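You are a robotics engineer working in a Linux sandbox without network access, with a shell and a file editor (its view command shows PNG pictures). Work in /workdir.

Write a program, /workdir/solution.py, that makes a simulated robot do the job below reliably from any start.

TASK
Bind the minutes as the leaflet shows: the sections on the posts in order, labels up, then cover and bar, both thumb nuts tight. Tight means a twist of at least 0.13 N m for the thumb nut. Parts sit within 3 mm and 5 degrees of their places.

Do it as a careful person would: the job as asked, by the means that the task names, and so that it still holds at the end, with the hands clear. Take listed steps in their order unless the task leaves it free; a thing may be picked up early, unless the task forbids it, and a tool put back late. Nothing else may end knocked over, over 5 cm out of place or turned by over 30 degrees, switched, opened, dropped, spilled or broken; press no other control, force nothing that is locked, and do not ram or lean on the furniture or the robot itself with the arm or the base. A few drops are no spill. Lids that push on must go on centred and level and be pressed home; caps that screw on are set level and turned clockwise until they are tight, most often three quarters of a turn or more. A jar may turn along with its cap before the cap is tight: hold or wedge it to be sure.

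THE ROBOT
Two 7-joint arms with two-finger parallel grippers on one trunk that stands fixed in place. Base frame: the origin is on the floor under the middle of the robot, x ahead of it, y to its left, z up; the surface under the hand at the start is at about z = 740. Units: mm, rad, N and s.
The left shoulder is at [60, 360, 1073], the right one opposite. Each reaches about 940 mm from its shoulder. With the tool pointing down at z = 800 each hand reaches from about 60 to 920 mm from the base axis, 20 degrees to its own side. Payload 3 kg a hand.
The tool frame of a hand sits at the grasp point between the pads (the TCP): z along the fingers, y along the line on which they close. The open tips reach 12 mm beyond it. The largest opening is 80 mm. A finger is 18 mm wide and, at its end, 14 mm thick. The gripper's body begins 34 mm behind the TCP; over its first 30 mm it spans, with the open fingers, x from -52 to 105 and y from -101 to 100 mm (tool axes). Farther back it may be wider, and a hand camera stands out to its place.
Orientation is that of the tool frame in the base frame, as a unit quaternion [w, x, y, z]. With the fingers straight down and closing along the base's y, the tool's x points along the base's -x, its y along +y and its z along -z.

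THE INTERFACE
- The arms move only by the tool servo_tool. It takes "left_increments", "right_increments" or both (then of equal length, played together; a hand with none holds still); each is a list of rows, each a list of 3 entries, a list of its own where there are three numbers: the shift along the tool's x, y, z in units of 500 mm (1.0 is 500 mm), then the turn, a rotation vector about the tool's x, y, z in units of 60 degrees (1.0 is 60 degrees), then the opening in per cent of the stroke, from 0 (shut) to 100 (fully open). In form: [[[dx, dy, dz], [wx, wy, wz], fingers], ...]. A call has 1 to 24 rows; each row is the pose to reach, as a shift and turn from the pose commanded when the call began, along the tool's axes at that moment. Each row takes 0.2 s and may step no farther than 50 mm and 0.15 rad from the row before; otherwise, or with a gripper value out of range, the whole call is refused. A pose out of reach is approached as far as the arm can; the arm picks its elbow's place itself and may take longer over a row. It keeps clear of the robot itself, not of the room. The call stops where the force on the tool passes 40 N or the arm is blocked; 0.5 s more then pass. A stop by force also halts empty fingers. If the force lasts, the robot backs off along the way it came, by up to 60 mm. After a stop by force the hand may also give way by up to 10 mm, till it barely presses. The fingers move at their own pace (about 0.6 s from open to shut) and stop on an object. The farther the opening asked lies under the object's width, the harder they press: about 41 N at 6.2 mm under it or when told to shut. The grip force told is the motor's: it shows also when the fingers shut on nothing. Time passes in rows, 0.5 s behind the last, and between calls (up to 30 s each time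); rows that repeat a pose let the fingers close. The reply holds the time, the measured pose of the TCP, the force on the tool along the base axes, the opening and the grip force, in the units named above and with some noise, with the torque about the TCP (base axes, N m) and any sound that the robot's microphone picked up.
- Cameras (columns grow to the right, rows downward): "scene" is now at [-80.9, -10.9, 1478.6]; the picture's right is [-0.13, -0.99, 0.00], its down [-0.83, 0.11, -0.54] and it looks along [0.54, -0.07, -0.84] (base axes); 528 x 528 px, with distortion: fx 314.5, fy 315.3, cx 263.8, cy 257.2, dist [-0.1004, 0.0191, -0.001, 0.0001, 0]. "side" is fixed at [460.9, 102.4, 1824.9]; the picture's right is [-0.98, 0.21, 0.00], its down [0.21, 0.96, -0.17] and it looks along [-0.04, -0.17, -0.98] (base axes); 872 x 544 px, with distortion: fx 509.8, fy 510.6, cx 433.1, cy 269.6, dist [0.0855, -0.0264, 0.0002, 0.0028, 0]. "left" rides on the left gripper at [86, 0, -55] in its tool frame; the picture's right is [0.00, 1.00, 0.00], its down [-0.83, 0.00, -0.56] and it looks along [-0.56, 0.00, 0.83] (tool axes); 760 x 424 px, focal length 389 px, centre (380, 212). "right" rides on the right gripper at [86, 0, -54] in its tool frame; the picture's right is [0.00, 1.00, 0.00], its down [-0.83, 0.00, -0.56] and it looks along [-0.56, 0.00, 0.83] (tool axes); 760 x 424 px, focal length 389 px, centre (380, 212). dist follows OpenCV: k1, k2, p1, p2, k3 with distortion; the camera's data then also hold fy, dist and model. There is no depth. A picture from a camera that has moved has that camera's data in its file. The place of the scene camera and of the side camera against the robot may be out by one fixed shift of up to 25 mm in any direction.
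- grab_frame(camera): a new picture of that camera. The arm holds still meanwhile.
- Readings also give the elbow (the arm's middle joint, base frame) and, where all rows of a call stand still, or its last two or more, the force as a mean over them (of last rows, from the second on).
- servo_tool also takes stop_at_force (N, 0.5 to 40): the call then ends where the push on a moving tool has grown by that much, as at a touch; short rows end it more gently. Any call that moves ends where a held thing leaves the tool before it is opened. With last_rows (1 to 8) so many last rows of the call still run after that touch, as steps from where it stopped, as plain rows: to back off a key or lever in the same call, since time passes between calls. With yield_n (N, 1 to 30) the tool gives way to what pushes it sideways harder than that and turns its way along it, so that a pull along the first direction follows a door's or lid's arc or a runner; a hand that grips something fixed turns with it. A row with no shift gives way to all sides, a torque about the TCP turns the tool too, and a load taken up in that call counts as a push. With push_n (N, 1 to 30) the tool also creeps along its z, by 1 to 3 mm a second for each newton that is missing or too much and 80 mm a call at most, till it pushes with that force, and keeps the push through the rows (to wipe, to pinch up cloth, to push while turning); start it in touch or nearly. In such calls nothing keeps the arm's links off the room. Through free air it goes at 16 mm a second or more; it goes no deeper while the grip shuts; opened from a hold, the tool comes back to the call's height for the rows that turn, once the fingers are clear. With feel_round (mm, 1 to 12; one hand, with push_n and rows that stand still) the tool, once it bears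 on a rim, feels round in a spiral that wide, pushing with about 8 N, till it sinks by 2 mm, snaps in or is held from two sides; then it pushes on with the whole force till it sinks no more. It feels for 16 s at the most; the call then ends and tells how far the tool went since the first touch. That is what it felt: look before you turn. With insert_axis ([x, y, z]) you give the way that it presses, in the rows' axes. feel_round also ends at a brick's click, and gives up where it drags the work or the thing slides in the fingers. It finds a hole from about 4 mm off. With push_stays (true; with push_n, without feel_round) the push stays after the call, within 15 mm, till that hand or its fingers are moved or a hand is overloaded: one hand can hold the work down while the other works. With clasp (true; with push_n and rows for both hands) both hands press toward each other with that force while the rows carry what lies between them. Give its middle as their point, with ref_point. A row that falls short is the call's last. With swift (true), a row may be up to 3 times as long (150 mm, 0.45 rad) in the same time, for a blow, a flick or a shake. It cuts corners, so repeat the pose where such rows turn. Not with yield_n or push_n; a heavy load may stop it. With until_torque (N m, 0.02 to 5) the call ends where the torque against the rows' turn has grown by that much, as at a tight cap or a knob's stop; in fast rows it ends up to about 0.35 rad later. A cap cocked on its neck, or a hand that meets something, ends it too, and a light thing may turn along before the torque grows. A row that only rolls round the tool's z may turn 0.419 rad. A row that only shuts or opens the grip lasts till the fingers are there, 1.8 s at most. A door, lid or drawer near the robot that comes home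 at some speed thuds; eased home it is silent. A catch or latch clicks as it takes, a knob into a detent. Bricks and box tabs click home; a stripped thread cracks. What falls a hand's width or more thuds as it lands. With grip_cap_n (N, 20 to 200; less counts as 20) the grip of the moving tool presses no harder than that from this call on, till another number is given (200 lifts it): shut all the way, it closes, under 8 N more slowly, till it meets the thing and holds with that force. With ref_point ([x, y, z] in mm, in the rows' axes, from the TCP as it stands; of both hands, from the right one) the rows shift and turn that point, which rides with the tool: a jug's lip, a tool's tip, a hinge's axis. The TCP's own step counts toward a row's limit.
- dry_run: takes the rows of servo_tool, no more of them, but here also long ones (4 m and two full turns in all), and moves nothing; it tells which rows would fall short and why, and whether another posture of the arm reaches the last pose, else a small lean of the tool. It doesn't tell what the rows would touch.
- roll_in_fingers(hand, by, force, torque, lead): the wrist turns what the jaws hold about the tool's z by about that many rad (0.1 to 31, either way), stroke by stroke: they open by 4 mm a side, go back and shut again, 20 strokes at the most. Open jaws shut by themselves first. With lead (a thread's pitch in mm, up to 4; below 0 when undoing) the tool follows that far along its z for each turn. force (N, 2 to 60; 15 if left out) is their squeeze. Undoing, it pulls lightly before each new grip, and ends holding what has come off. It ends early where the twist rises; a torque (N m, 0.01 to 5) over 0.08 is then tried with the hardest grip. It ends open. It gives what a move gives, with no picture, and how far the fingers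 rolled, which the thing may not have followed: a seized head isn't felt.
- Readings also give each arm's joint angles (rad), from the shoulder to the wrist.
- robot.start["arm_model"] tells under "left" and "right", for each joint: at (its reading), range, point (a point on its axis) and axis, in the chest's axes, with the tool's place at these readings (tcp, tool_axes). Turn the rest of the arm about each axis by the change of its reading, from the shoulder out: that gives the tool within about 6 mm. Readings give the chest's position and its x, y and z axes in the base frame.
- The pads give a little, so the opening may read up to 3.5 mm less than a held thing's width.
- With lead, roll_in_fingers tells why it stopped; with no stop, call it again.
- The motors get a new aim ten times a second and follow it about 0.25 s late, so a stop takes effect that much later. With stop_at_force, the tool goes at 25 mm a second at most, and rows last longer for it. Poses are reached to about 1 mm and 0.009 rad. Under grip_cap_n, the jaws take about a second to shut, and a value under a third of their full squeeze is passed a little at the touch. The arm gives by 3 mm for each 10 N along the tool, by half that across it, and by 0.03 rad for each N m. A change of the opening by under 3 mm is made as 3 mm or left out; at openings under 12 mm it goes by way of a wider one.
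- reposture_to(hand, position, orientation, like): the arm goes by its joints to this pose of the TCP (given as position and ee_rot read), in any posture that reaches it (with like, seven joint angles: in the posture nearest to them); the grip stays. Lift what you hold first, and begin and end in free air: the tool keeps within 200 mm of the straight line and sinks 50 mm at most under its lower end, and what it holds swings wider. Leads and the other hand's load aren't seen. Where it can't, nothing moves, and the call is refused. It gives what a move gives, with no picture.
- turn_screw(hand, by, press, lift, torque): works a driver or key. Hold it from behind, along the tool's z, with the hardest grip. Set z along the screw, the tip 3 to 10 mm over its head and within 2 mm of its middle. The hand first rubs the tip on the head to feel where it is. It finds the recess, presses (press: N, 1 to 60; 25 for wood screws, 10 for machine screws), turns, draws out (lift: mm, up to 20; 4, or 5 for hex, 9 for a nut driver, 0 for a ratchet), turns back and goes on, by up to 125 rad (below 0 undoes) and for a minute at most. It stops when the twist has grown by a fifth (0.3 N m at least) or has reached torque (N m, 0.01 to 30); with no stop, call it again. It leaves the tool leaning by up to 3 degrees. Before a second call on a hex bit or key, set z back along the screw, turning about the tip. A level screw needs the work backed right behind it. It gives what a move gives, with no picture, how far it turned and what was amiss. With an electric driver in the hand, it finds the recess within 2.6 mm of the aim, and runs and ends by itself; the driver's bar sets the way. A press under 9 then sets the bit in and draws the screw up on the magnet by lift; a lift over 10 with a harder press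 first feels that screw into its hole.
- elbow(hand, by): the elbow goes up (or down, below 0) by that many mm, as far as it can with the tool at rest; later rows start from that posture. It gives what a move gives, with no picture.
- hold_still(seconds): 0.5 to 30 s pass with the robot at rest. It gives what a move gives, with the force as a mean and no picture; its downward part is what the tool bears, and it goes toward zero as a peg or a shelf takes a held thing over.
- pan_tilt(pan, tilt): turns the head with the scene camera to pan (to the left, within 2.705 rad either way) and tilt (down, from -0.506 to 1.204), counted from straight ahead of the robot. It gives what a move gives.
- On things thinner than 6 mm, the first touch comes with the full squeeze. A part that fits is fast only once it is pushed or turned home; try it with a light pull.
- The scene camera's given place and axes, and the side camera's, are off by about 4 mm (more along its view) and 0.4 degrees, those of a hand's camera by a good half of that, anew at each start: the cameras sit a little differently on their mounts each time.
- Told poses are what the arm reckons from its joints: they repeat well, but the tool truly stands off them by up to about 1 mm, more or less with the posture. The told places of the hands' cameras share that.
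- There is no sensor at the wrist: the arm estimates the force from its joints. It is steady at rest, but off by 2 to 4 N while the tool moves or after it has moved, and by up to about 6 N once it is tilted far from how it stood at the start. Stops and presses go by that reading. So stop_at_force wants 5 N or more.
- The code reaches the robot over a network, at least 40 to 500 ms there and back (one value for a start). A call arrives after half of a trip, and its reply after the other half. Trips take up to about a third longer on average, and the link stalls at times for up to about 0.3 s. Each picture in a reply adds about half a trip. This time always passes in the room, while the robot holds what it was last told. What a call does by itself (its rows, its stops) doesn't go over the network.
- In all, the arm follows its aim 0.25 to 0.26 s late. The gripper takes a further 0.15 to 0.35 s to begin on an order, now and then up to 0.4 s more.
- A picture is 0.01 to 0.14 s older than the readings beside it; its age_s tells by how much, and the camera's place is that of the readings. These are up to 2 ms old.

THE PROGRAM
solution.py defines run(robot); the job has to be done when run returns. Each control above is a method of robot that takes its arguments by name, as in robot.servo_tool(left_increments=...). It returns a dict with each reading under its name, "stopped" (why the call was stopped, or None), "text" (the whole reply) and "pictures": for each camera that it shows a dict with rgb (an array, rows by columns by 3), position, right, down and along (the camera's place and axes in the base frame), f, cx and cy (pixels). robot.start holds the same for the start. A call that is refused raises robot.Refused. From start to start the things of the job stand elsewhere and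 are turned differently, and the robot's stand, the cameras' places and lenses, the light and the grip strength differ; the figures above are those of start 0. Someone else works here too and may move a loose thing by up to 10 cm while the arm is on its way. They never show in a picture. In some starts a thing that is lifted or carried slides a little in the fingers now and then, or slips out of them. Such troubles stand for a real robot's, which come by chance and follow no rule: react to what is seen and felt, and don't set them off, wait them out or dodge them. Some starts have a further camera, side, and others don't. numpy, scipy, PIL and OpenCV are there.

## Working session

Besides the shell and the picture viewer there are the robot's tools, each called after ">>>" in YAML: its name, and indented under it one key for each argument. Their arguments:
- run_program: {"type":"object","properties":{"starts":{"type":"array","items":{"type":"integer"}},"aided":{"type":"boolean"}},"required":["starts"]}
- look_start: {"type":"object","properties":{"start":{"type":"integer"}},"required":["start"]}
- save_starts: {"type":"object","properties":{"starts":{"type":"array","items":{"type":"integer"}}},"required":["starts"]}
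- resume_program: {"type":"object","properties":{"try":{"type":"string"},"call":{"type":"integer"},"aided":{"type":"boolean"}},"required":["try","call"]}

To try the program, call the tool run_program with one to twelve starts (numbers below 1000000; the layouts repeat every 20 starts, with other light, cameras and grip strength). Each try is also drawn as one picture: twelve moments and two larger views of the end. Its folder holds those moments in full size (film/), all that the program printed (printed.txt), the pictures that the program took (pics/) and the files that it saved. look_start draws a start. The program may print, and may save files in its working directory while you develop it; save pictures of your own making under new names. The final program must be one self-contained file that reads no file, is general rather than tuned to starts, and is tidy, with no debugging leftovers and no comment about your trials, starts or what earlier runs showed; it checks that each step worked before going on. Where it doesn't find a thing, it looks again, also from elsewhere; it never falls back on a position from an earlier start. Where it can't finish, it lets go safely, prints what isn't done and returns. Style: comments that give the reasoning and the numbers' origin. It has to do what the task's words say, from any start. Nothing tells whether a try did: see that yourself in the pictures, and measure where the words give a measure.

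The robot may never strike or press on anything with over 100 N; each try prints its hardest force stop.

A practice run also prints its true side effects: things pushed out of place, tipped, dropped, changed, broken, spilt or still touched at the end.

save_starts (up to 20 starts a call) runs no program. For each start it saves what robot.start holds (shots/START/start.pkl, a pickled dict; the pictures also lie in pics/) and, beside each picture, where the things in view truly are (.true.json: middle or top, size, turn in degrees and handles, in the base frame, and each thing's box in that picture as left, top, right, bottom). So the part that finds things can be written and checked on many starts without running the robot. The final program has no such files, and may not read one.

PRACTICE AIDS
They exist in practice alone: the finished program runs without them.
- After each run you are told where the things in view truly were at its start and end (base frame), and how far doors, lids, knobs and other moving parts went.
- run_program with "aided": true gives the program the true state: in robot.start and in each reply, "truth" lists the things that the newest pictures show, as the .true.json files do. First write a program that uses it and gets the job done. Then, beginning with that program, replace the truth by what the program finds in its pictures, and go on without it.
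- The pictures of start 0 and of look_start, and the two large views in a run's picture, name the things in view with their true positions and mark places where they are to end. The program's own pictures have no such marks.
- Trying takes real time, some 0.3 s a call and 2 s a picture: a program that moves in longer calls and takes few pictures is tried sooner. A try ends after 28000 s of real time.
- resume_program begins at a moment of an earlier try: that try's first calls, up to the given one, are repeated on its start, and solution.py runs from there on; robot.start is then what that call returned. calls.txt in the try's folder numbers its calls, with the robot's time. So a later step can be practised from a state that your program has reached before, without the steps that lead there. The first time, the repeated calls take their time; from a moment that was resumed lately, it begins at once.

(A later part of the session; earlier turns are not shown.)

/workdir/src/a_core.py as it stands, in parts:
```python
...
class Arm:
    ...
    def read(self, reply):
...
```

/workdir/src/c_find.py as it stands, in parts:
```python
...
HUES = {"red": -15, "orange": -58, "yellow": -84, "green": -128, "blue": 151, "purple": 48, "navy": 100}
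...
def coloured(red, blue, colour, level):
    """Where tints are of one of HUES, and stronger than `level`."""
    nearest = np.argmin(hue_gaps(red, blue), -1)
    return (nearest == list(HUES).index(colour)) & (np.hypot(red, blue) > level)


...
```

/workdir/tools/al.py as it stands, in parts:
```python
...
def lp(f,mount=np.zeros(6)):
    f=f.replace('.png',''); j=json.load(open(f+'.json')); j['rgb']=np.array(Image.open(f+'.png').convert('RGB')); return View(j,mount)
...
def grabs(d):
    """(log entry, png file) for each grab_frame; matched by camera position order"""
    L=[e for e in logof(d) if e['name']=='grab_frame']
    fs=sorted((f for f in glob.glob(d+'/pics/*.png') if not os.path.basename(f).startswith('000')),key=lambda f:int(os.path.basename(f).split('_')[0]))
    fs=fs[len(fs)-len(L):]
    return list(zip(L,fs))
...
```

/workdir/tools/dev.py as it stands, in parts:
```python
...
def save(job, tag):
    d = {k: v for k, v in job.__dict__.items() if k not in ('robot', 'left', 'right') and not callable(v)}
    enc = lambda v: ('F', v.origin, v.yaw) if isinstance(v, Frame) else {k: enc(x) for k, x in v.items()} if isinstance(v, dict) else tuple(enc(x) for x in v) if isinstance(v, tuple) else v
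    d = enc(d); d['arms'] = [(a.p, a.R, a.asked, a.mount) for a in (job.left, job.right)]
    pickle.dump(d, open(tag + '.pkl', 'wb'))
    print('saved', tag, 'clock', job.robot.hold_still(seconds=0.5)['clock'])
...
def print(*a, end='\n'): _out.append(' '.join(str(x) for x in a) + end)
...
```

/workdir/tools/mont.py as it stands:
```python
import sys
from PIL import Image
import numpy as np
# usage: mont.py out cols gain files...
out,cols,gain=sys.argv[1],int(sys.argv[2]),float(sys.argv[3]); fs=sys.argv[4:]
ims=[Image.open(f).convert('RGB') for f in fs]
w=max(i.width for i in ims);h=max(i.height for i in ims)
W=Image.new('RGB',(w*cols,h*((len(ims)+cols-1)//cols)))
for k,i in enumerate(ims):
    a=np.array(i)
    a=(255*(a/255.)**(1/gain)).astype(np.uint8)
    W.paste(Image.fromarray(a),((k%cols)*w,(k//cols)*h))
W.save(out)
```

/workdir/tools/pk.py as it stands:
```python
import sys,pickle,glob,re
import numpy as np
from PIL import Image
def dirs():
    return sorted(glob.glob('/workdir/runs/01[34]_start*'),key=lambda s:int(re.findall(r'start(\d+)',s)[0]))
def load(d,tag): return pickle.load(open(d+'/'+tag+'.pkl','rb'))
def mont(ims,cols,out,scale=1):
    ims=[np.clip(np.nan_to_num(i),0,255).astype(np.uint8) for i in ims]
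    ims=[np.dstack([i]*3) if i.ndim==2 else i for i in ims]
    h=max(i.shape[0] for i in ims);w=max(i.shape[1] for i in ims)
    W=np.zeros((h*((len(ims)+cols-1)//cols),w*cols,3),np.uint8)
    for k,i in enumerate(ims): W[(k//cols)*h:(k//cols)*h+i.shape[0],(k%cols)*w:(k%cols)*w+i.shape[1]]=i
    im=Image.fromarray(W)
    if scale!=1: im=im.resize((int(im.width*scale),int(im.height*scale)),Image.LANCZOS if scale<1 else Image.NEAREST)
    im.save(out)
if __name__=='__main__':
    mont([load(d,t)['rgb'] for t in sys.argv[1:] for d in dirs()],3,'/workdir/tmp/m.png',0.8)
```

>>> run_program:
  starts: [400,401,402,403,404,405,406,407,408,409,410,411]

```text
start 400: the program ran to its end; ended at 717 s after 351 calls; force stops 0; side effects: none; picture: runs/076_start400/film.png
truly, at the start (base frame, mm): orange section middle [408.0, -268.0, 829.0], turned 41.0 degrees; purple section middle [408.0, -385.0, 829.0], turned 40.0 degrees; blue section middle [408.0, -190.0, 829.0], turned 40.0 degrees; green section middle [408.0, -307.0, 829.0], turned 39.0 degrees; yellow section middle [408.0, -229.0, 829.0], turned 38.0 degrees; red section middle [408.0, -346.0, 829.0], turned 38.0 degrees; binder cover middle [408.0, -424.0, 825.0], turned -52.0 degrees; clamp bar middle [418.0, 160.0, 763.0], turned -90.0 degrees; thumb nut middle [484.0, 328.0, 756.0], turned 1.0 degrees; thumb nut middle [319.0, 235.0, 756.0], turned 61.0 degrees; binder back middle [423.0, -30.0, 774.0], turned -90.0 degrees; binding board middle [388.0, -50.0, 764.0], turned -90.0 degrees; binder leaflet middle [715.0, -41.0, 873.0], turned -79.0 degrees; white plug middle [585.0, -604.0, 747.0], turned -90.0 degrees; white lead middle [494.0, -640.0, 743.0]; white plug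 middle [585.0, -676.0, 747.0], turned -90.0 degrees
truly, at the end (base frame, mm): orange section middle [424.0, -35.0, 755.0], turned -91.0 degrees; purple section middle [423.0, -35.0, 760.0], turned -91.0 degrees; blue section middle [425.0, -35.0, 765.0], turned -91.0 degrees; green section middle [423.0, -35.0, 770.0], turned -91.0 degrees; yellow section middle [424.0, -35.0, 775.0], turned -91.0 degrees; red section middle [424.0, -35.0, 780.0], turned -91.0 degrees; binder cover middle [424.0, -29.0, 784.0], turned -91.0 degrees; clamp bar middle [424.0, 34.0, 787.0], turned -91.0 degrees; thumb nut middle [385.0, 34.0, 796.0], turned -167.0 degrees; thumb nut middle [465.0, 33.0, 796.0], turned -174.0 degrees; white lead middle [494.0, -640.0, 743.0]; white plug middle [585.0, -604.0, 747.0], turned -90.0 degrees; white plug middle [585.0, -676.0, 747.0], turned -90.0 degrees; loudspeaker middle [713.0, -600.0, 816.0], turned -90.0 degrees
DONE [] slips 0 hookfails 0

start 401: the program ran to its end; ended at 583 s after 276 calls; force stops 0; side effects: none; picture: runs/076_start401/film.png
truly, at the start (base frame, mm): orange section middle [558.0, -168.0, 829.0], turned 39.0 degrees; purple section middle [558.0, -285.0, 829.0], turned 38.0 degrees; blue section middle [558.0, -90.0, 829.0], turned 37.0 degrees; green section middle [558.0, -207.0, 829.0], turned 37.0 degrees; yellow section middle [558.0, -129.0, 829.0], turned 36.0 degrees; red section middle [558.0, -246.0, 829.0], turned 36.0 degrees; binder cover middle [558.0, -324.0, 825.0], turned -52.0 degrees; clamp bar middle [568.0, 260.0, 763.0], turned -90.0 degrees; thumb nut middle [691.0, 250.0, 756.0], turned 149.0 degrees; thumb nut middle [435.0, 351.0, 756.0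], turned 85.0 degrees; binder back middle [573.0, 70.0, 774.0], turned -90.0 degrees; binding board middle [538.0, 50.0, 764.0], turned -90.0 degrees; binder leaflet middle [821.0, -41.0, 873.0], turned -93.0 degrees
truly, at the end (base frame, mm): orange section middle [559.0, -168.0, 829.0], turned -88.0 degrees; purple section middle [558.0, -285.0, 829.0], turned 47.0 degrees; blue section middle [558.0, -90.0, 829.0], turned 46.0 degrees; green section middle [558.0, -207.0, 829.0], turned 45.0 degrees; yellow section middle [558.0, -129.0, 829.0], turned 44.0 degrees; red section middle [558.0, -246.0, 829.0], turned 43.0 degrees; binder cover middle [558.0, -324.0, 825.0], turned -55.0 degrees; clamp bar middle [568.0, 260.0, 763.0], turned -90.0 degrees; thumb nut middle [567.0, 359.0, 756.0], turned 149.0 degrees; thumb nut middle [435.0, 351.0, 756.0], turned 84.0 degrees; white lead middle [644.0, -540.0, 743.0]
FAILED at call 271 t('STEP', s, robot.n)
             ~~~~~~~~~^^
  File "solution.py", line 1675, in steps
    self.bind(colour)
    ~~~~~~~~~^^^^^^^^
  File "solution.py", line 1345, in bind
    raise Trouble(f"the {colour} sheet did not go on the posts")
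<run_path>.Trouble: the orange sheet did not go on the posts
 ['orange@51', 'orange@71', 'orange@91', 'orange@111', 'orange@131', 'orange@151', 'orange@171', 'orange@191', 'orange@211', 'orange@231', 'orange@251'] slips 1 hookfails 0

start 402: the program ran to its end; ended at 727 s after 355 calls; force stops 0; side effects: none; picture: runs/076_start402/film.png
truly, at the start (base frame, mm): orange section middle [558.0, -268.0, 829.0], turned 49.0 degrees; purple section middle [558.0, -385.0, 829.0], turned 48.0 degrees; blue section middle [558.0, -190.0, 829.0], turned 47.0 degrees; green section middle [558.0, -307.0, 829.0], turned 46.0 degrees; yellow section middle [558.0, -229.0, 829.0], turned 45.0 degrees; red section middle [558.0, -346.0, 829.0], turned 44.0 degrees; binder cover middle [558.0, -424.0, 825.0], turned -59.0 degrees; clamp bar middle [568.0, 160.0, 763.0], turned -90.0 degrees; thumb nut middle [470.0, 301.0, 756.0], turned -37.0 degrees; thumb nut middle [466.0, 233.0, 756.0], turned -8.0 degrees; binder back middle [573.0, -30.0, 774.0], turned -90.0 degrees; binding board middle [538.0, -50.0, 764.0], turned -90.0 degrees; white lead middle [644.0, -640.0, 743.0]; white plug middle [735.0, -604.0, 747.0], turned -90.0 degrees; binder leaflet middle [859.0, -98.0, 873.0], turned -101.0 degrees
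truly, at the end (base frame, mm): orange section middle [573.0, -34.0, 755.0], turned -90.0 degrees; purple section middle [572.0, -34.0, 760.0], turned -90.0 degrees; blue section middle [572.0, -34.0, 765.0], turned -90.0 degrees; green section middle [573.0, -34.0, 770.0], turned -90.0 degrees; yellow section middle [573.0, -34.0, 775.0], turned -90.0 degrees; red section middle [572.0, -34.0, 780.0], turned -90.0 degrees; binder cover middle [572.0, -29.0, 784.0], turned -90.0 degrees; clamp bar middle [573.0, 34.0, 787.0], turned -90.0 degrees; thumb nut middle [533.0, 34.0, 796.0], turned 151.0 degrees; thumb nut middle [613.0, 34.0, 796.0], turned 127.0 degrees; white lead middle [644.0, -640.0, 743.0]
DONE [] slips 0 hookfails 0

start 403: the program ran to its end; ended at 754 s after 362 calls; force stops 0; side effects: none; picture: runs/076_start403/film.png
truly, at the start (base frame, mm): orange section middle [408.0, -218.0, 829.0], turned 44.0 degrees; purple section middle [408.0, -335.0, 829.0], turned 43.0 degrees; blue section middle [408.0, -140.0, 829.0], turned 43.0 degrees; green section middle [408.0, -257.0, 829.0], turned 42.0 degrees; yellow section middle [408.0, -179.0, 829.0], turned 41.0 degrees; red section middle [408.0, -296.0, 829.0], turned 40.0 degrees; binder cover middle [408.0, -374.0, 825.0], turned -57.0 degrees; clamp bar middle [418.0, 210.0, 763.0], turned -90.0 degrees; thumb nut middle [295.0, 331.0, 756.0], turned 95.0 degrees; thumb nut middle [404.0, 149.0, 756.0], turned -96.0 degrees; binder leaflet middle [673.0, 7.0, 873.0], turned -93.0 degrees; white plug middle [585.0, -554.0, 747.0], turned -90.0 degrees; loudspeaker middle [713.0, -550.0, 816.0], turned -90.0 degrees; white lead middle [494.0, -590.0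, 743.0]; white plug middle [585.0, -626.0, 747.0], turned -90.0 degrees; binder back middle [423.0, 20.0, 774.0], turned -90.0 degrees
truly, at the end (base frame, mm): orange section middle [421.0, 15.0, 755.0], turned -90.0 degrees; purple section middle [421.0, 15.0, 760.0], turned -90.0 degrees; blue section middle [420.0, 15.0, 765.0], turned -90.0 degrees; green section middle [421.0, 15.0, 770.0], turned -90.0 degrees; yellow section middle [421.0, 15.0, 775.0], turned -90.0 degrees; red section middle [420.0, 15.0, 780.0], turned -90.0 degrees; binder cover middle [421.0, 21.0, 784.0], turned -90.0 degrees; clamp bar middle [421.0, 83.0, 787.0], turned -90.0 degrees; thumb nut middle [381.0, 83.0, 796.0], turned -86.0 degrees; thumb nut middle [461.0, 83.0, 796.0], turned 34.0 degrees; white lead middle [494.0, -590.0, 743.0]; white plug middle [585.0, -554.0, 747.0], turned -90.0 degrees; white plug middle [585.0, -626.0, 747.0], turned -90.0 degrees; loudspeaker middle [713.0, -550.0, 816.0], turned -90.0 degrees
DONE [] slips 0 hookfails 0

start 404: the program ran to its end; ended at 746 s after 411 calls; force stops 0; side effects: none; picture: runs/076_start404/film.png
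truly, at the start (base frame, mm): orange section middle [508.0, -268.0, 829.0], turned 35.0 degrees; purple section middle [508.0, -385.0, 829.0], turned 35.0 degrees; blue section middle [508.0, -190.0, 829.0], turned 34.0 degrees; green section middle [508.0, -307.0, 829.0], turned 34.0 degrees; yellow section middle [508.0, -229.0, 829.0], turned 33.0 degrees; red section middle [508.0, -346.0, 829.0], turned 32.0 degrees; binder cover middle [508.0, -424.0, 825.0], turned -51.0 degrees; clamp bar middle [518.0, 160.0, 763.0], turned -90.0 degrees; thumb nut middle [635.0, 107.0, 756.0], turned 123.0 degrees; thumb nut middle [435.0, 78.0, 756.0], turned 126.0 degrees; binder back middle [523.0, -30.0, 774.0], turned -90.0 degrees; binding board middle [488.0, -50.0, 764.0], turned -90.0 degrees; white lead middle [594.0, -640.0, 743.0]; white plug middle [685.0, -604.0, 747.0], turned -90.0 degrees; binder leaflet middle [777.0, -3.0, 873.0], turned -86.0 degrees; white plug middle [685.0, -676.0, 747.0], turned -90.0 degrees
truly, at the end (base frame, mm): orange section middle [521.0, -33.0, 755.0], turned -90.0 degrees; purple section middle [521.0, -33.0, 760.0], turned -90.0 degrees; blue section middle [521.0, -34.0, 765.0], turned -90.0 degrees; green section middle [521.0, -34.0, 770.0], turned -90.0 degrees; yellow section middle [521.0, -34.0, 775.0], turned -90.0 degrees; red section middle [521.0, -34.0, 780.0], turned -90.0 degrees; binder cover middle [522.0, -28.0, 784.0], turned -90.0 degrees; clamp bar middle [522.0, 34.0, 787.0], turned -90.0 degrees; thumb nut middle [481.0, 35.0, 796.0], turned -44.0 degrees; thumb nut middle [561.0, 34.0, 796.0], turned -111.0 degrees; white lead middle [594.0, -640.0, 743.0]
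DONE ['green@131'] slips 2 hookfails 0

start 405: the program ran to its end; ended at 624 s after 347 calls; force stops 0; side effects: none; picture: runs/076_start405/film.png
truly, at the start (base frame, mm): orange section middle [558.0, -168.0, 829.0], turned 41.0 degrees; purple section middle [558.0, -285.0, 829.0], turned 40.0 degrees; blue section middle [558.0, -90.0, 829.0], turned 39.0 degrees; green section middle [558.0, -207.0, 829.0], turned 39.0 degrees; yellow section middle [558.0, -129.0, 829.0], turned 38.0 degrees; red section middle [558.0, -246.0, 829.0], turned 37.0 degrees; binder cover middle [558.0, -324.0, 825.0], turned -57.0 degrees; clamp bar middle [568.0, 260.0, 763.0], turned -90.0 degrees; thumb nut middle [589.0, 191.0, 756.0], turned -16.0 degrees; thumb nut middle [439.0, 163.0, 756.0], turned -99.0 degrees; binder back middle [573.0, 70.0, 774.0], turned -90.0 degrees; binding board middle [538.0, 50.0, 764.0], turned -90.0 degrees; white lead middle [644.0, -540.0, 743.0]; white plug middle [735.0, -504.0, 747.0], turned -90.0 degrees; white plug middle [735.0, -576.0, 747.0], turned -90.0 degrees; loudspeaker middle [863.0, -500.0, 816.0], turned -90.0 degrees
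truly, at the end (base frame, mm): orange section middle [572.0, 66.0, 755.0], turned -91.0 degrees; purple section middle [571.0, 66.0, 760.0], turned -91.0 degrees; blue section middle [572.0, 66.0, 765.0], turned -91.0 degrees; green section middle [572.0, 65.0, 770.0], turned -91.0 degrees; yellow section middle [572.0, 65.0, 775.0], turned -91.0 degrees; red section middle [572.0, 66.0, 780.0], turned -91.0 degrees; binder cover middle [572.0, 71.0, 784.0], turned -91.0 degrees; clamp bar middle [573.0, 134.0, 787.0], turned -91.0 degrees; thumb nut middle [533.0, 134.0, 796.0], turned 132.0 degrees; thumb nut middle [469.0, 431.0, 756.0], turned -98.0 degrees; white lead middle [644.0, -540.0, 743.0]
FAILED at call 342 self.set_nut(end))
                         ~~~~~~~~~~~~^^^^^
  File "solution.py", line 1566, in set_nut
    self.measure_posts()
    ~~~~~~~~~~~~~~~~~~^^
  File "solution.py", line 827, in measure_posts
    raise Trouble("the posts are not in sight")
<run_path>.Trouble: the posts are not in sight
 [] slips 1 hookfails 0

start 406: the program ran to its end; ended at 777 s after 362 calls; force stops 0; side effects: none; picture: runs/076_start406/film.png
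truly, at the start (base frame, mm): orange section middle [458.0, -318.0, 829.0], turned 31.0 degrees; purple section middle [458.0, -435.0, 829.0], turned 31.0 degrees; blue section middle [458.0, -240.0, 829.0], turned 30.0 degrees; green section middle [458.0, -357.0, 829.0], turned 30.0 degrees; yellow section middle [458.0, -279.0, 829.0], turned 29.0 degrees; red section middle [458.0, -396.0, 829.0], turned 29.0 degrees; binder cover middle [458.0, -474.0, 825.0], turned -45.0 degrees; clamp bar middle [468.0, 110.0, 763.0], turned -90.0 degrees; thumb nut middle [573.0, 180.0, 756.0], turned -161.0 degrees; thumb nut middle [557.0, 43.0, 756.0], turned -68.0 degrees; binder back middle [473.0, -80.0, 774.0], turned -90.0 degrees; binder leaflet middle [741.0, 5.0, 873.0], turned -92.0 degrees; white lead middle [544.0, -690.0, 743.0]; binding board middle [438.0, -100.0, 764.0], turned -90.0 degrees; white plug middle [635.0, -654.0, 747.0], turned -90.0 degrees; white plug middle [635.0, -726.0, 747.0], turned -90.0 degrees
truly, at the end (base frame, mm): orange section middle [477.0, -83.0, 755.0], turned -90.0 degrees; purple section middle [477.0, -83.0, 760.0], turned -90.0 degrees; blue section middle [476.0, -83.0, 765.0], turned -90.0 degrees; green section middle [476.0, -83.0, 770.0], turned -90.0 degrees; yellow section middle [476.0, -83.0, 775.0], turned -90.0 degrees; red section middle [475.0, -83.0, 780.0], turned -90.0 degrees; binder cover middle [476.0, -78.0, 784.0], turned -90.0 degrees; clamp bar middle [477.0, -15.0, 787.0], turned -90.0 degrees; thumb nut middle [436.0, -15.0, 796.0], turned 25.0 degrees; thumb nut middle [516.0, -15.0, 796.0], turned 67.0 degrees; white lead middle [544.0, -690.0, 743.0]; white plug middle [635.0, -654.0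, 747.0], turned -90.0 degrees; white plug middle [635.0, -726.0, 747.0], turned -90.0 degrees
DONE [] slips 0 hookfails 0

start 407: the program ran to its end; ended at 810 s after 369 calls; force stops 0; side effects: none; picture: runs/076_start407/film.png
truly, at the start (base frame, mm): orange section middle [608.0, -268.0, 829.0], turned 37.0 degrees; purple section middle [608.0, -385.0, 829.0], turned 36.0 degrees; blue section middle [608.0, -190.0, 829.0], turned 36.0 degrees; green section middle [608.0, -307.0, 829.0], turned 35.0 degrees; yellow section middle [608.0, -229.0, 829.0], turned 34.0 degrees; red section middle [608.0, -346.0, 829.0], turned 34.0 degrees; binder cover middle [608.0, -424.0, 825.0], turned -49.0 degrees; clamp bar middle [618.0, 160.0, 763.0], turned -90.0 degrees; thumb nut middle [689.0, 273.0, 756.0], turned 87.0 degrees; thumb nut middle [606.0, 212.0, 756.0], turned 91.0 degrees; binder back middle [623.0, -30.0, 774.0], turned -90.0 degrees; binder leaflet middle [897.0, -31.0, 873.0], turned -100.0 degrees; binding board middle [588.0, -50.0, 764.0], turned -90.0 degrees
truly, at the end (base frame, mm): orange section middle [624.0, -36.0, 755.0], turned -90.0 degrees; purple section middle [624.0, -36.0, 760.0], turned -90.0 degrees; blue section middle [623.0, -36.0, 765.0], turned -90.0 degrees; green section middle [623.0, -36.0, 770.0], turned -90.0 degrees; yellow section middle [623.0, -37.0, 775.0], turned -90.0 degrees; red section middle [623.0, -37.0, 780.0], turned -90.0 degrees; binder cover middle [624.0, -31.0, 784.0], turned -90.0 degrees; clamp bar middle [623.0, 31.0, 787.0], turned -90.0 degrees; thumb nut middle [583.0, 31.0, 796.0], turned -78.0 degrees; thumb nut middle [663.0, 32.0, 796.0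], turned 152.0 degrees
DONE [] slips 0 hookfails 0

start 408: the program ran to its end; ended at 679 s after 350 calls; force stops 0; side effects: none; picture: runs/076_start408/film.png
truly, at the start (base frame, mm): orange section middle [608.0, -218.0, 829.0], turned 38.0 degrees; purple section middle [608.0, -335.0, 829.0], turned 38.0 degrees; blue section middle [608.0, -140.0, 829.0], turned 37.0 degrees; green section middle [608.0, -257.0, 829.0], turned 37.0 degrees; yellow section middle [608.0, -179.0, 829.0], turned 36.0 degrees; red section middle [608.0, -296.0, 829.0], turned 35.0 degrees; binder cover middle [608.0, -374.0, 825.0], turned -49.0 degrees; clamp bar middle [618.0, 210.0, 763.0], turned -90.0 degrees; thumb nut middle [561.0, 369.0, 756.0], turned -43.0 degrees; thumb nut middle [708.0, 307.0, 756.0], turned -145.0 degrees; binder back middle [623.0, 20.0, 774.0], turned -90.0 degrees; binding board middle [588.0, 0.0, 764.0], turned -90.0 degrees; binder leaflet middle [910.0, 56.0, 873.0], turned -97.0 degrees
truly, at the end (base frame, mm): orange section middle [626.0, 14.0, 755.0], turned -90.0 degrees; purple section middle [626.0, 14.0, 760.0], turned -90.0 degrees; blue section middle [626.0, 14.0, 765.0], turned -90.0 degrees; green section middle [626.0, 14.0, 770.0], turned -90.0 degrees; yellow section middle [626.0, 14.0, 775.0], turned -90.0 degrees; red section middle [626.0, 14.0, 780.0], turned -90.0 degrees; binder cover middle [626.0, 19.0, 784.0], turned -90.0 degrees; clamp bar middle [626.0, 82.0, 787.0], turned -90.0 degrees; thumb nut middle [666.0, 82.0, 796.0], turned 87.0 degrees; thumb nut middle [586.0, 82.0, 796.0], turned 41.0 degrees
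DONE [] slips 0 hookfails 0

start 409: the program ran to its end; ended at 495 s after 271 calls; force stops 0; side effects: none; picture: runs/076_start409/film.png
truly, at the start (base frame, mm): orange section middle [608.0, -268.0, 829.0], turned 32.0 degrees; purple section middle [608.0, -385.0, 829.0], turned 32.0 degrees; blue section middle [608.0, -190.0, 829.0], turned 31.0 degrees; green section middle [608.0, -307.0, 829.0], turned 31.0 degrees; yellow section middle [608.0, -229.0, 829.0], turned 30.0 degrees; red section middle [608.0, -346.0, 829.0], turned 30.0 degrees; binder cover middle [608.0, -424.0, 825.0], turned -46.0 degrees; clamp bar middle [618.0, 160.0, 763.0], turned -90.0 degrees; thumb nut middle [713.0, 313.0, 756.0], turned 110.0 degrees; thumb nut middle [698.0, 95.0, 756.0], turned -106.0 degrees; binder back middle [623.0, -30.0, 774.0], turned -90.0 degrees; binding board middle [588.0, -50.0, 764.0], turned -90.0 degrees; white lead middle [694.0, -640.0, 743.0]; white plug middle [785.0, -604.0, 747.0], turned -90.0 degrees; white plug middle [785.0, -676.0, 747.0], turned -90.0 degrees
truly, at the end (base frame, mm): orange section middle [623.0, 43.0, 755.0], turned -90.0 degrees; purple section middle [622.0, 43.0, 760.0], turned -90.0 degrees; blue section middle [622.0, 43.0, 765.0], turned -90.0 degrees; green section middle [591.0, -302.0, 823.0], turned 90.0 degrees; yellow section middle [608.0, -230.0, 829.0], turned 89.0 degrees; red section middle [608.0, -346.0, 829.0], turned 49.0 degrees; binder cover middle [608.0, -424.0, 825.0], turned -21.0 degrees; clamp bar middle [618.0, 160.0, 763.0], turned -90.0 degrees; thumb nut middle [713.0, 313.0, 756.0], turned 110.0 degrees; thumb nut middle [621.0, 255.0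, 761.0], turned 139.0 degrees
FAILED at call 264 ~~~~~~~~~~~^^^^^^^^^^^^^^^^^^^^^^^^^^^^^^^^^^^^^^^^^^^^^^^^^^^^^^^^^^^^^^^^^^^^^^^^^^^^^^^^^^
  File "solution.py", line 233, in travel
    raise Trouble(f"the {self.side} hand did not get to {np.round(p)}: {stopped}")
<run_path>.Trouble: the left hand did not get to [ 640. -220.  961.]: fell short
 ['orange@69', 'orange@84', 'orange@100', 'green@204', 'green@221', 'green@246'] slips 4 hookfails 0

start 410: the program ran to its end; ended at 1037 s after 516 calls; force stops 0; side effects: none; picture: runs/076_start410/film.png
truly, at the start (base frame, mm): orange section middle [408.0, -118.0, 829.0], turned 40.0 degrees; purple section middle [408.0, -235.0, 829.0], turned 39.0 degrees; blue section middle [408.0, -40.0, 829.0], turned 39.0 degrees; green section middle [408.0, -157.0, 829.0], turned 38.0 degrees; yellow section middle [408.0, -79.0, 829.0], turned 37.0 degrees; red section middle [408.0, -196.0, 829.0], turned 37.0 degrees; binder cover middle [408.0, -274.0, 825.0], turned -53.0 degrees; clamp bar middle [418.0, 310.0, 763.0], turned -90.0 degrees; thumb nut middle [382.0, 487.0, 756.0], turned -35.0 degrees; thumb nut middle [418.0, 257.0, 756.0], turned 144.0 degrees; binder leaflet middle [668.0, 167.0, 873.0], turned -89.0 degrees; binder back middle [423.0, 120.0, 774.0], turned -90.0 degrees; binding board middle [388.0, 100.0, 764.0], turned -90.0 degrees; loudspeaker middle [713.0, -450.0, 816.0], turned -90.0 degrees; white plug middle [585.0, -454.0, 747.0], turned -90.0 degrees; white lead middle [494.0, -490.0, 743.0]
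truly, at the end (base frame, mm): orange section middle [424.0, 113.0, 755.0], turned -90.0 degrees; purple section middle [424.0, 113.0, 760.0], turned -90.0 degrees; blue section middle [424.0, 113.0, 765.0], turned -90.0 degrees; green section middle [424.0, 113.0, 770.0], turned -90.0 degrees; yellow section middle [424.0, 113.0, 775.0], turned -90.0 degrees; red section middle [424.0, 113.0, 780.0], turned -90.0 degrees; binder cover middle [424.0, 119.0, 784.0], turned -90.0 degrees; clamp bar middle [424.0, 181.0, 787.0], turned -90.0 degrees; thumb nut middle [383.0, 181.0, 796.0], turned 146.0 degrees; thumb nut middle [463.0, 181.0, 796.0], turned -82.0 degrees; white lead middle [494.0, -490.0, 743.0]; white plug middle [585.0, -454.0, 747.0], turned -90.0 degrees; white plug middle [585.0, -526.0, 747.0], turned -90.0 degrees; loudspeaker middle [713.0, -450.0, 816.0], turned -90.0 degrees
DONE ['purple@109', 'purple@123', 'purple@149', 'purple@176', 'purple@201'] slips 0 hookfails 3

start 411: the program ran to its end; ended at 668 s after 353 calls; force stops 0; side effects: none; picture: runs/076_start411/film.png
truly, at the start (base frame, mm): orange section middle [458.0, -118.0, 829.0], turned 40.0 degrees; purple section middle [458.0, -235.0, 829.0], turned 40.0 degrees; blue section middle [458.0, -40.0, 829.0], turned 39.0 degrees; green section middle [458.0, -157.0, 829.0], turned 38.0 degrees; yellow section middle [458.0, -79.0, 829.0], turned 38.0 degrees; red section middle [458.0, -196.0, 829.0], turned 37.0 degrees; binder cover middle [458.0, -274.0, 825.0], turned -53.0 degrees; clamp bar middle [468.0, 310.0, 763.0], turned -90.0 degrees; thumb nut middle [560.0, 374.0, 756.0], turned 86.0 degrees; thumb nut middle [341.0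, 393.0, 756.0], turned 44.0 degrees; binder leaflet middle [741.0, 137.0, 873.0], turned -91.0 degrees; binder back middle [473.0, 120.0, 774.0], turned -90.0 degrees; loudspeaker middle [763.0, -450.0, 816.0], turned -90.0 degrees; white plug middle [635.0, -454.0, 747.0], turned -90.0 degrees; binding board middle [438.0, 100.0, 764.0], turned -90.0 degrees; white lead middle [544.0, -490.0, 743.0]
truly, at the end (base frame, mm): orange section middle [474.0, 114.0, 755.0], turned -90.0 degrees; purple section middle [474.0, 114.0, 760.0], turned -90.0 degrees; blue section middle [474.0, 115.0, 765.0], turned -90.0 degrees; green section middle [474.0, 115.0, 770.0], turned -90.0 degrees; yellow section middle [473.0, 114.0, 775.0], turned -90.0 degrees; red section middle [474.0, 114.0, 780.0], turned -90.0 degrees; binder cover middle [474.0, 120.0, 784.0], turned -90.0 degrees; clamp bar middle [473.0, 182.0, 787.0], turned -90.0 degrees; thumb nut middle [433.0, 182.0, 796.0], turned -110.0 degrees; thumb nut middle [513.0, 183.0, 796.0], turned 158.0 degrees; white lead middle [544.0, -490.0, 743.0]; white plug middle [635.0, -454.0, 747.0], turned -90.0 degrees; white plug middle [635.0, -526.0, 747.0], turned -90.0 degrees
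DONE [] slips 0 hookfails 0
```

```bash
cd /workdir && echo 401; grep -v "^posts\|^calib" runs/076_start401/out.txt | sed -n '8,45p' | cut -c1-190; echo; echo 405; tail -32 runs/076_start405/out.txt | cut -c1-190; cat tools/lg.py
```

```text
401
edge [0. 0. 0.] 0.8
!! 50 lift_to stopped in row 4 (right hand): the held thing left the tool; the commanded pose is now the []
saved drop_51 clock 81.5
rim 90
rim 124
rim 159
sheet 3 [ -7.66 -64.29  63.36] [ 0.99 -0.01 -0.17] [0.04 0.99 0.15] 0.25
rim 185
sheet 4 [  1.65 -54.61  74.75] [ 1.    0.01 -0.  ] [-0.01  0.97  0.22] 0.41
rim 76
sheet 5 [  1.84 -54.19  75.14] [ 1.    0.01 -0.  ] [-0.01  0.97  0.23] 0.41
sheet tab [-50. -46. 158.] 1.0
label up True
rim 90
rim 125
rim 158
sheet 3 [ -7.95 -65.36  62.28] [ 0.99 -0.   -0.16] [0.03 0.99 0.14] 0.23
rim 185
sheet 4 [  1.85 -54.36  75.18] [1.   0.01 0.01] [-0.01  0.97  0.23] 0.41
rim 76
sheet 5 [  1.97 -54.04  75.47] [1.   0.01 0.01] [-0.01  0.97  0.23] 0.41
sheet tab [-50. -45. 158.] 1.0
label up True
rim 90
rim 124
rim 158
sheet 3 [ -7.95 -53.77  74.68] [ 0.98 -0.06 -0.2 ] [0.1  0.97 0.23] 0.27
rim 186
sheet 4 [ -0.89 -59.62  70.6 ] [1.   0.05 0.05] [-0.06  0.98  0.2 ] 0.38
rim 75
sheet 5 [  1.7  -55.08  74.51] [ 1.    0.01 -0.  ] [-0.01  0.98  0.22] 0.4
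sheet tab [-50. -46. 158.] 1.0
label up True
rim 89
rim 128
rim 159
sheet 3 [-12.77 -33.61  77.64] [ 0.95 -0.09 -0.31] [0.24 0.84 0.49] 0.26
rim 186

405
posts [-0.1  0.1  0. ] 0.05 [0.75, 0.79]
pair [ 0.  -0.1  0. ] 79.9 [0.74, 0.76]
pair [-0.8  0.8  0. ] 79.5 [0.53, 0.72]
bar grip [0.  0.  4.5] 18.495252377573706
sunk [-0.12  0.45 -4.6 ] [ 0.9 -1.2  0.5]
posts [ 0.3 -0.7  0.6] 0.25 [0.73, 0.61]
STEP the bar 254
nut [-1.28  0.28  0.  ] 0.65
nut grip 22.9 [-0.02  0.    2.8 ] 37.9
tip [-0.52  1.57  0.  ] 0.65
!! 266 sink_on_posts stopped in row 9 (left hand): the force on the tool changed by as much as was asked; the c []
sunk [ 0.24  0.02 -5.  ] [-0.9 -1.3 -0.9]
!! 320 is_tight the twist at the wrist rose to the torque asked for []
tight the twist at the wrist rose to the torque asked for ['fingers rolled: 0.035']
STEP the first thumb nut 321
nut [-34.92  71.62   0.  ] 0.64
ways [(np.float64(0.954), 749, [-0.0, -0.0, -1.0]), (np.float64(0.875), 749, [0.0, 0.0, 1.0])] 0.875
posts [  2.6 -10.7  -9.6] 2.34 [0.53, 0.64]
posts [-1.3  1.6  3.3] 1.33 [0.59, 0.61]
posts [  1.6 -10.6  -9.5] 2.79 [0.55, 0.63]
posts [-1.5  2.   9.9] 8.94 [0.54, 0.71]
posts [-3.1  8.7  2.6] -3.66 [0.56, 0.54]
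FAILED at call 342 self.set_nut(end))
                         ~~~~~~~~~~~~^^^^^
  File "solution.py", line 1566, in set_nut
    self.measure_posts()
    ~~~~~~~~~~~~~~~~~~^^
  File "solution.py", line 827, in measure_posts
    raise Trouble("the posts are not in sight")
<run_path>.Trouble: the posts are not in sight

saved end clock 615.3
import sys,pickle,numpy as np
d=sys.argv[1]; a,b=int(sys.argv[2]),int(sys.argv[3]); side=sys.argv[4]; names=sys.argv[5:]
for e in pickle.load(open(d+'/log.pkl','rb')):
    if a<=e['n']<=b:
        r=e['reply']
        t=[(x['name'].split()[-1][:4],[int(v) for v in x['centre']],x.get('yaw'),x.get('tilt')) for x in r.get('truth',[]) if any(n in x['name'] for n in names) and 'centre' in x]
        print(e['n'],e['name'][:5],e['where'][-1],r.get('clock'),r.get(side+'_position'),r.get(side+'_force'),r.get(side+'_opening'),str(r.get('stopped') or '')[:40],*t)
```

```bash
cd /workdir && python tools/lg.py runs/076_start401 44 72 right | cut -c1-200; head -8 runs/076_start401/out.txt | cut -c1-200;  grep "^rack" runs/076_start401/out.txt; cat tools/al.py; ls runs/076_start401/pics | sed -n '20,50p' | tr '\n' ' '
```

```text
44 grab_ look_from None None None None 
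45 servo look_from 72.7 [533.3, -173.4, 1082.8] [3.3, 0.0, -1.2] 80.0 
46 grab_ look_from None None None None 
47 servo pinch 74.6 [560.2, -172.7, 934.0] [1.8, 0.4, 0.6] 21.6 
48 servo pinch 77.2 [559.9, -173.0, 889.9] [0.2, 0.6, 0.1] 21.6 
49 servo grip 79.1 [560.0, -171.9, 889.9] [0.0, 2.6, 0.2] 5.0 
50 servo lift_to 80.4 [560.0, -173.1, 966.6] [2.3, 0.6, -1.4] 0.0 stopped in row 4 (right hand): the held 
51 hold_ save 81.5 [560.1, -173.1, 966.7] [0.9, 1.6, 0.3] 0.0 
52 servo release 83.0 [560.2, -173.1, 966.7] [0.9, 1.6, 0.3] 22.0 
53 servo park 86.4 [419.6, -468.5, 1120.2] [2.1, 1.7, -0.7] 22.0 
54 servo look_from 89.0 [419.9, -468.2, 1120.2] [1.8, 1.6, -0.3] 22.0 
55 grab_ look_from None None None None 
56 servo look_from 93.7 [419.8, -468.2, 1120.2] [2.1, -0.3, -0.6] 22.0 
57 grab_ look_from None None None None 
58 servo look_from 96.1 [419.9, -468.1, 1120.0] [1.7, 1.7, -0.6] 22.0 
59 grab_ look_from None None None None 
60 servo look_from 100.3 [419.8, -468.2, 1120.0] [1.1, 0.7, -2.1] 22.0 
61 grab_ look_from None None None None 
62 servo look_from 105.1 [419.8, -468.3, 1120.0] [2.4, 0.7, 0.5] 22.0 
63 grab_ look_from None None None None 
64 servo mend 110.1 [419.9, -468.3, 1120.0] [3.0, 0.0, -1.7] 22.0 
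65 grab_ mend None None None None 
66 servo park 115.0 [419.9, -468.2, 1120.0] [2.0, 0.7, -1.8] 22.0 
67 servo pinch 118.2 [510.0, -140.7, 957.6] [2.6, -0.6, -0.2] 40.0 
68 servo pinch 120.7 [510.4, -141.0, 913.3] [3.4, -0.6, 1.3] 40.0 
69 servo grip 122.7 [510.4, -141.0, 913.4] [2.8, 0.1, 1.3] 0.0 
70 servo release 124.5 [510.5, -141.0, 913.4] [2.7, 0.1, 1.3] 40.0 
71 servo pinch 125.4 [510.3, -140.9, 963.2] [2.2, 1.6, -1.5] 40.0 
72 servo release 126.6 [510.3, -140.8, 963.1] [2.4, 1.5, -1.3] 40.0 
calibration [ -0.81   2.94   1.27   0.    -0.    -0.   573.8  131.82 798.34   0.31] 1.2
calibration [ -0.91   3.02   1.28  -0.    -0.    -0.   573.85 131.79 798.45   0.29] 1.2
calibration [ -0.9    3.19   0.94  -0.    -0.    -0.   573.85 131.79 798.89   0.3 ]
['orange', 'purple', 'blue', 'green', 'yellow', 'red']
strip [569.36 259.   764.9 ] 0.2874342845039013 [0.77 0.73]
level 15.667377652382243
nut [-0.41  0.45  0.  ] 0.56
nut grip 23.1 [0.22 0.   3.  ] 28.7
rack [560.04 -94.78 898.89] 0.3025866237792753 [ 0.  7.  9. 11.  6. 11.] [-18.  48. -86.  16.  82. -52.]
import sys,glob; sys.path.insert(0,'/workdir/tools')
from pk import *
for _f in sorted(glob.glob('/workdir/src/[a-y]_*.py')): exec(compile(open(_f).read(),_f,'exec'))
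np.set_printoptions(precision=2,suppress=True,linewidth=200)
import json
from PIL import Image
def lp(f,mount=np.zeros(6)):
    f=f.replace('.png',''); j=json.load(open(f+'.json')); j['rgb']=np.array(Image.open(f+'.png').convert('RGB')); return View(j,mount)
def overlay(v,uv,pts,half=(20,25),k=6):
    u,w=np.round(uv).astype(int)
    im=cv2.resize(np.pad(v.rgb,((80,80),(80,80),(0,0)))[w+80-half[1]:w+80+half[1],u+80-half[0]:u+80+half[0]],None,fx=k,fy=k,interpolation=cv2.INTER_NEAREST)
    for q in pts: cv2.circle(im,tuple(np.round((q-[u-half[0],w-half[1]]+.5)*k).astype(int).tolist()),1,(0,255,255),-1)
    return im
def tipline(v,top,uv):
    body=np.vstack([circle(top,POST_TOP_R),circle(top-POST_CHAMFER*Z,POST_R),circle(top-8*Z,POST_R)])
    return outline(v,body,40)[0]+uv-v.project(top)
import pickle,os
def logof(d): return pickle.load(open(d+'/log.pkl','rb'))
def grabs(d):
    """(log entry, png file) for each grab_frame; matched by camera position order"""
    L=[e for e in logof(d) if e['name']=='grab_frame']
    fs=sorted((f for f in glob.glob(d+'/pics/*.png') if not os.path.basename(f).startswith('000')),key=lambda f:int(os.path.basename(f).split('_')[0]))
    fs=fs[len(fs)-len(L):]
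    return list(zip(L,fs))
def truth(e,name): return [t for t in e['reply'].get('truth',[]) if name in t['name']]
021_left.png 023_left.json 023_left.png 025_left.json 025_left.png 029_left.json 029_left.png 041_right.json 041_right.png 044_left.json 044_left.png 051_left.json 051_left.png 053_left.json 053_left.png 056_right.json 056_right.png 068_left.json 068_left.png 070_left.json 070_left.png 073_left.json 073_left.png 075_left.json 075_left.png 078_left.json 078_left.png 080_left.json 080_left.png 093_left.json 093_left.png 
```

```bash
cd /workdir && python tools/mont.py tmp/m.png 2 1.5 runs/076_start401/pics/0{56_right,68_left,70_left,73_left,75_left,78_left}.png
```

```text
(no output)
```

View /workdir/tmp/m.png

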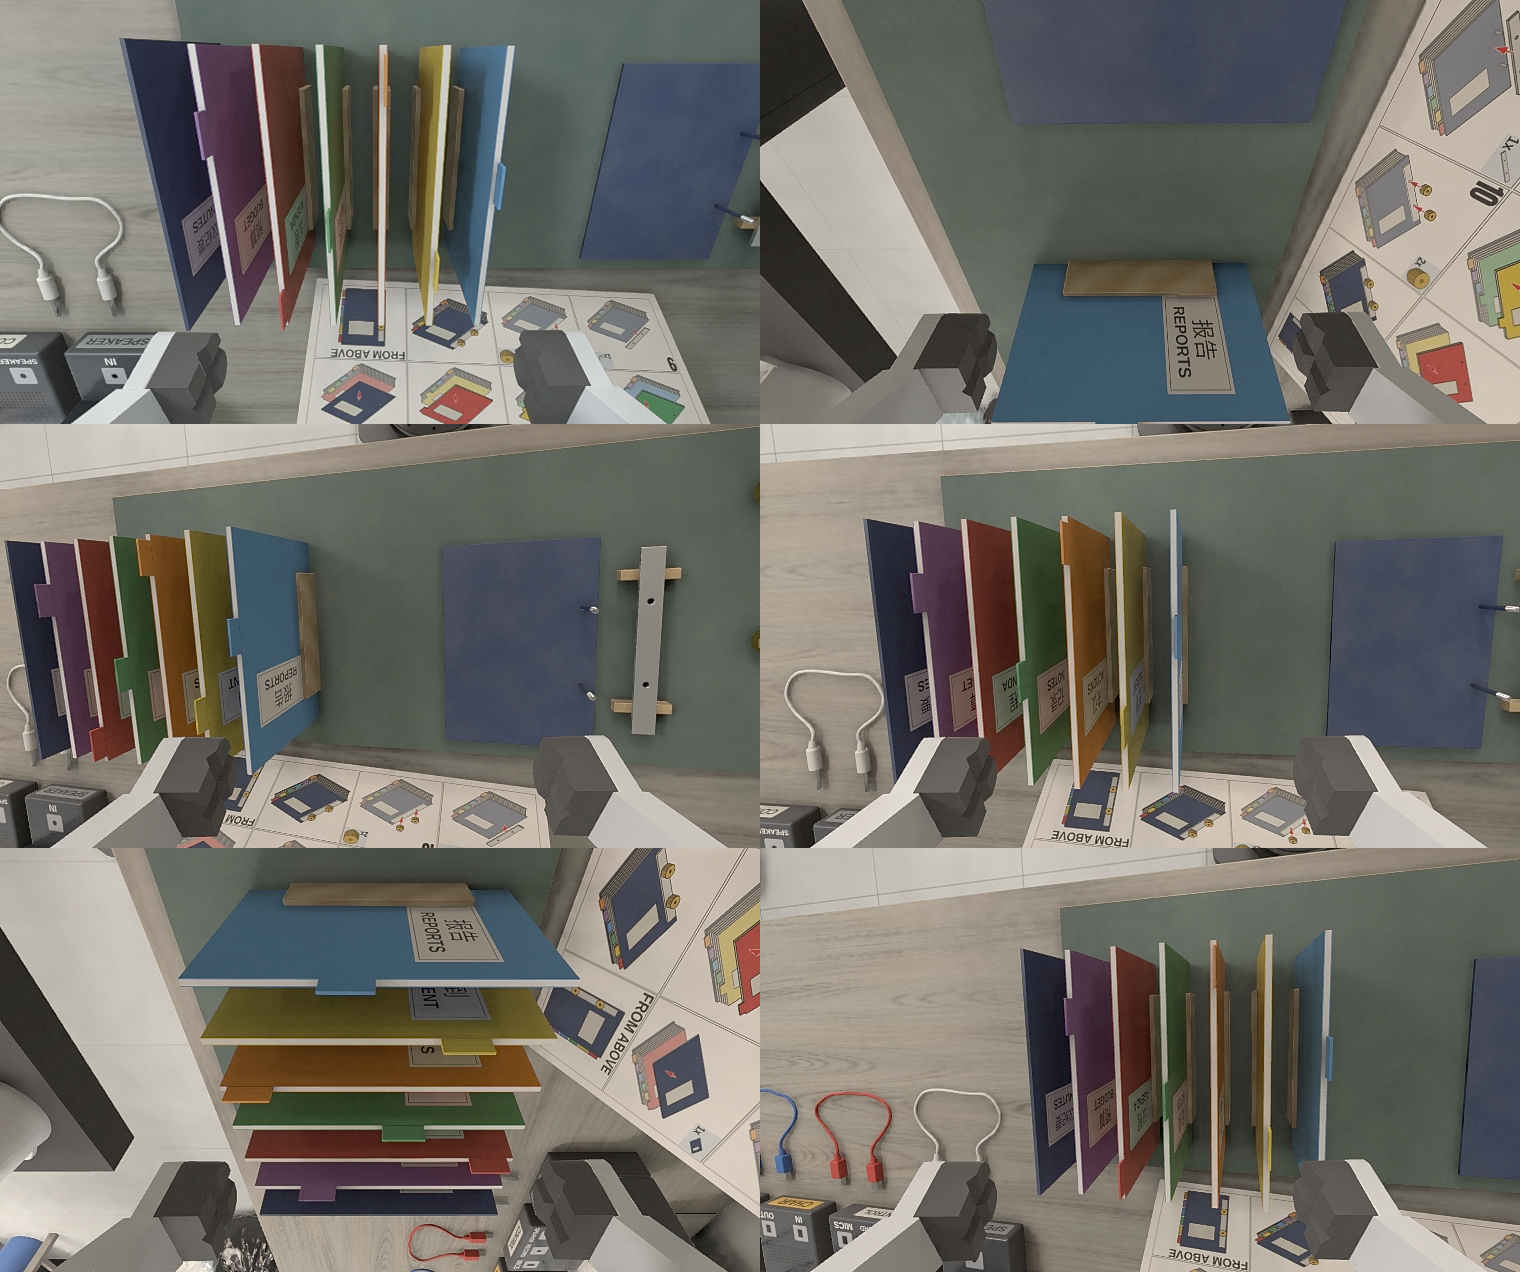

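```bash
cd /workdir && cat > tools/t30.py <<'E'
from al import *
import re
rows=[]
for d in sorted(glob.glob('/workdir/runs/0[4-7]*')):
    if not os.path.exists(d+'/out.txt') or not os.path.exists(d+'/log.pkl'): continue
    try: G=grabs(d)
    except Exception: continue
    g=[(e,f) for e,f in G if 'read_order' in e['where']]
    if not g: continue
    v=lp(g[0][1]); t=np.dstack([v.red,v.blue]); lo=v.smooth.min(-1)
    w=np.median(t[lo>np.percentile(lo,85)],0)
    txt=open(d+'/out.txt').read(); c=None; cols={}
    for l in txt.split('\n'):
        if l.startswith('--- '): c=l[4:]
        if l.startswith('STEP the sections'): c='navy'
        m=re.match(r'flat \[\s*(\S+)\s+(\S+?)\s*\] (\S+) (\S+)',l)
        if m and float(m[4])>0.7 and float(m[3])>0.06: cols[c]=np.array([float(m[1]),float(m[2])])
    rows.append((d,w,cols))
W=np.array([r[1] for r in rows]); print(len(rows),'white',W.mean(0),W.std(0),W.min(0),W.max(0))
print([ (r[0][-8:],r[1].round(2)) for r in rows if '401' in r[0]])
for c in HUES:
    A=np.array([[*r[2][c],*r[1]] for r in rows if c in r[2]])
    h=lambda t: np.degrees(np.arctan2(t[:,1],t[:,0]))
    for nm,t in (('raw',A[:,:2]),('wb',A[:,:2]-A[:,2:]+W.mean(0))):
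        print(c,nm,len(A),'hue %.0f sd %.1f [%.0f %.0f]'%(h(t).mean(),h(t).std(),h(t).min(),h(t).max()),'tint',t.mean(0),t.std(0))
E
cd tools && python t30.py
```

```text
22 white [ 0.03 -0.06] [0.03 0.03] [-0.01 -0.11] [ 0.09 -0.03]
[('start401', array([ 0.08, -0.1 ], dtype=float32))]
red raw 16 hue -6 sd 2.1 [-10 -2] tint [ 0.76 -0.08] [0.03 0.03]
red wb 16 hue -6 sd 1.2 [-8 -4] tint [ 0.76 -0.07] [0.02 0.02]
orange raw 17 hue -50 sd 1.8 [-53 -48] tint [ 0.47 -0.57] [0.03 0.03]
orange wb 17 hue -50 sd 1.1 [-53 -48] tint [ 0.47 -0.57] [0.02 0.02]
yellow raw 16 hue -81 sd 1.2 [-82 -78] tint [ 0.14 -0.83] [0.02 0.03]
yellow wb 16 hue -81 sd 0.8 [-82 -78] tint [ 0.14 -0.83] [0.01 0.03]
green raw 16 hue -141 sd 3.0 [-145 -136] tint [-0.46 -0.38] [0.03 0.03]
green wb 16 hue -141 sd 2.0 [-144 -136] tint [-0.46 -0.38] [0.02 0.01]
blue raw 17 hue 146 sd 2.6 [143 151] tint [-0.41  0.27] [0.03 0.03]
blue wb 17 hue 146 sd 1.3 [144 148] tint [-0.41  0.27] [0.02 0.02]
purple raw 17 hue 55 sd 4.1 [48 63] tint [0.25 0.36] [0.02 0.03]
purple wb 17 hue 55 sd 2.4 [50 59] tint [0.25 0.36] [0.01 0.02]
navy raw 16 hue 110 sd 6.1 [97 121] tint [-0.06  0.17] [0.02 0.03]
navy wb 16 hue 110 sd 4.0 [100 118] tint [-0.07  0.18] [0.02 0.02]
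```

```bash
cd /workdir/tools && cat > t31.py <<'E'
from al import *
d='/workdir/runs/076_start401/pics/'
ims=[]
for n in ('070','073','075','078'):
    v=lp(d+n+'_left'); m=coloured(v.red,v.blue,'orange',0.25); m2=coloured(v.red,v.blue,'orange',0.5)
    im=v.rgb.copy(); im[m]=[255,0,255]; im[m2]=[255,255,255]; ims.append(im)
Image.fromarray(np.vstack([np.hstack(ims[:2]),np.hstack(ims[2:])]).astype(np.uint8)).save('/workdir/tmp/m.png')
v=lp(d+'075_left')
for nm,(x,y) in dict(yellow=(300,165),orange=(300,210),red=(300,295),plate=(380,45),ytab=(470,199),otab=(245,247)).items():
    t=np.array([v.red[y,x],v.blue[y,x]]); print(nm,t,np.degrees(np.arctan2(t[1],t[0])),v.rgb[y,x])
E
python t31.py
```

```text
yellow [ 0.14 -1.02] -82.47029 [40. 35. 10.]
orange [ 0.68 -1.2 ] -60.589012 [53. 25.  5.]
red [ 0.94 -0.32] -18.925741 [50. 17. 11.]
plate [ 0.19 -0.38] -63.210964 [65. 53. 35.]
ytab [ 0.19 -1.09] -80.30153 [84. 69. 21.]
otab [ 0.62 -1.08] -60.295227 [87. 45. 13.]
```

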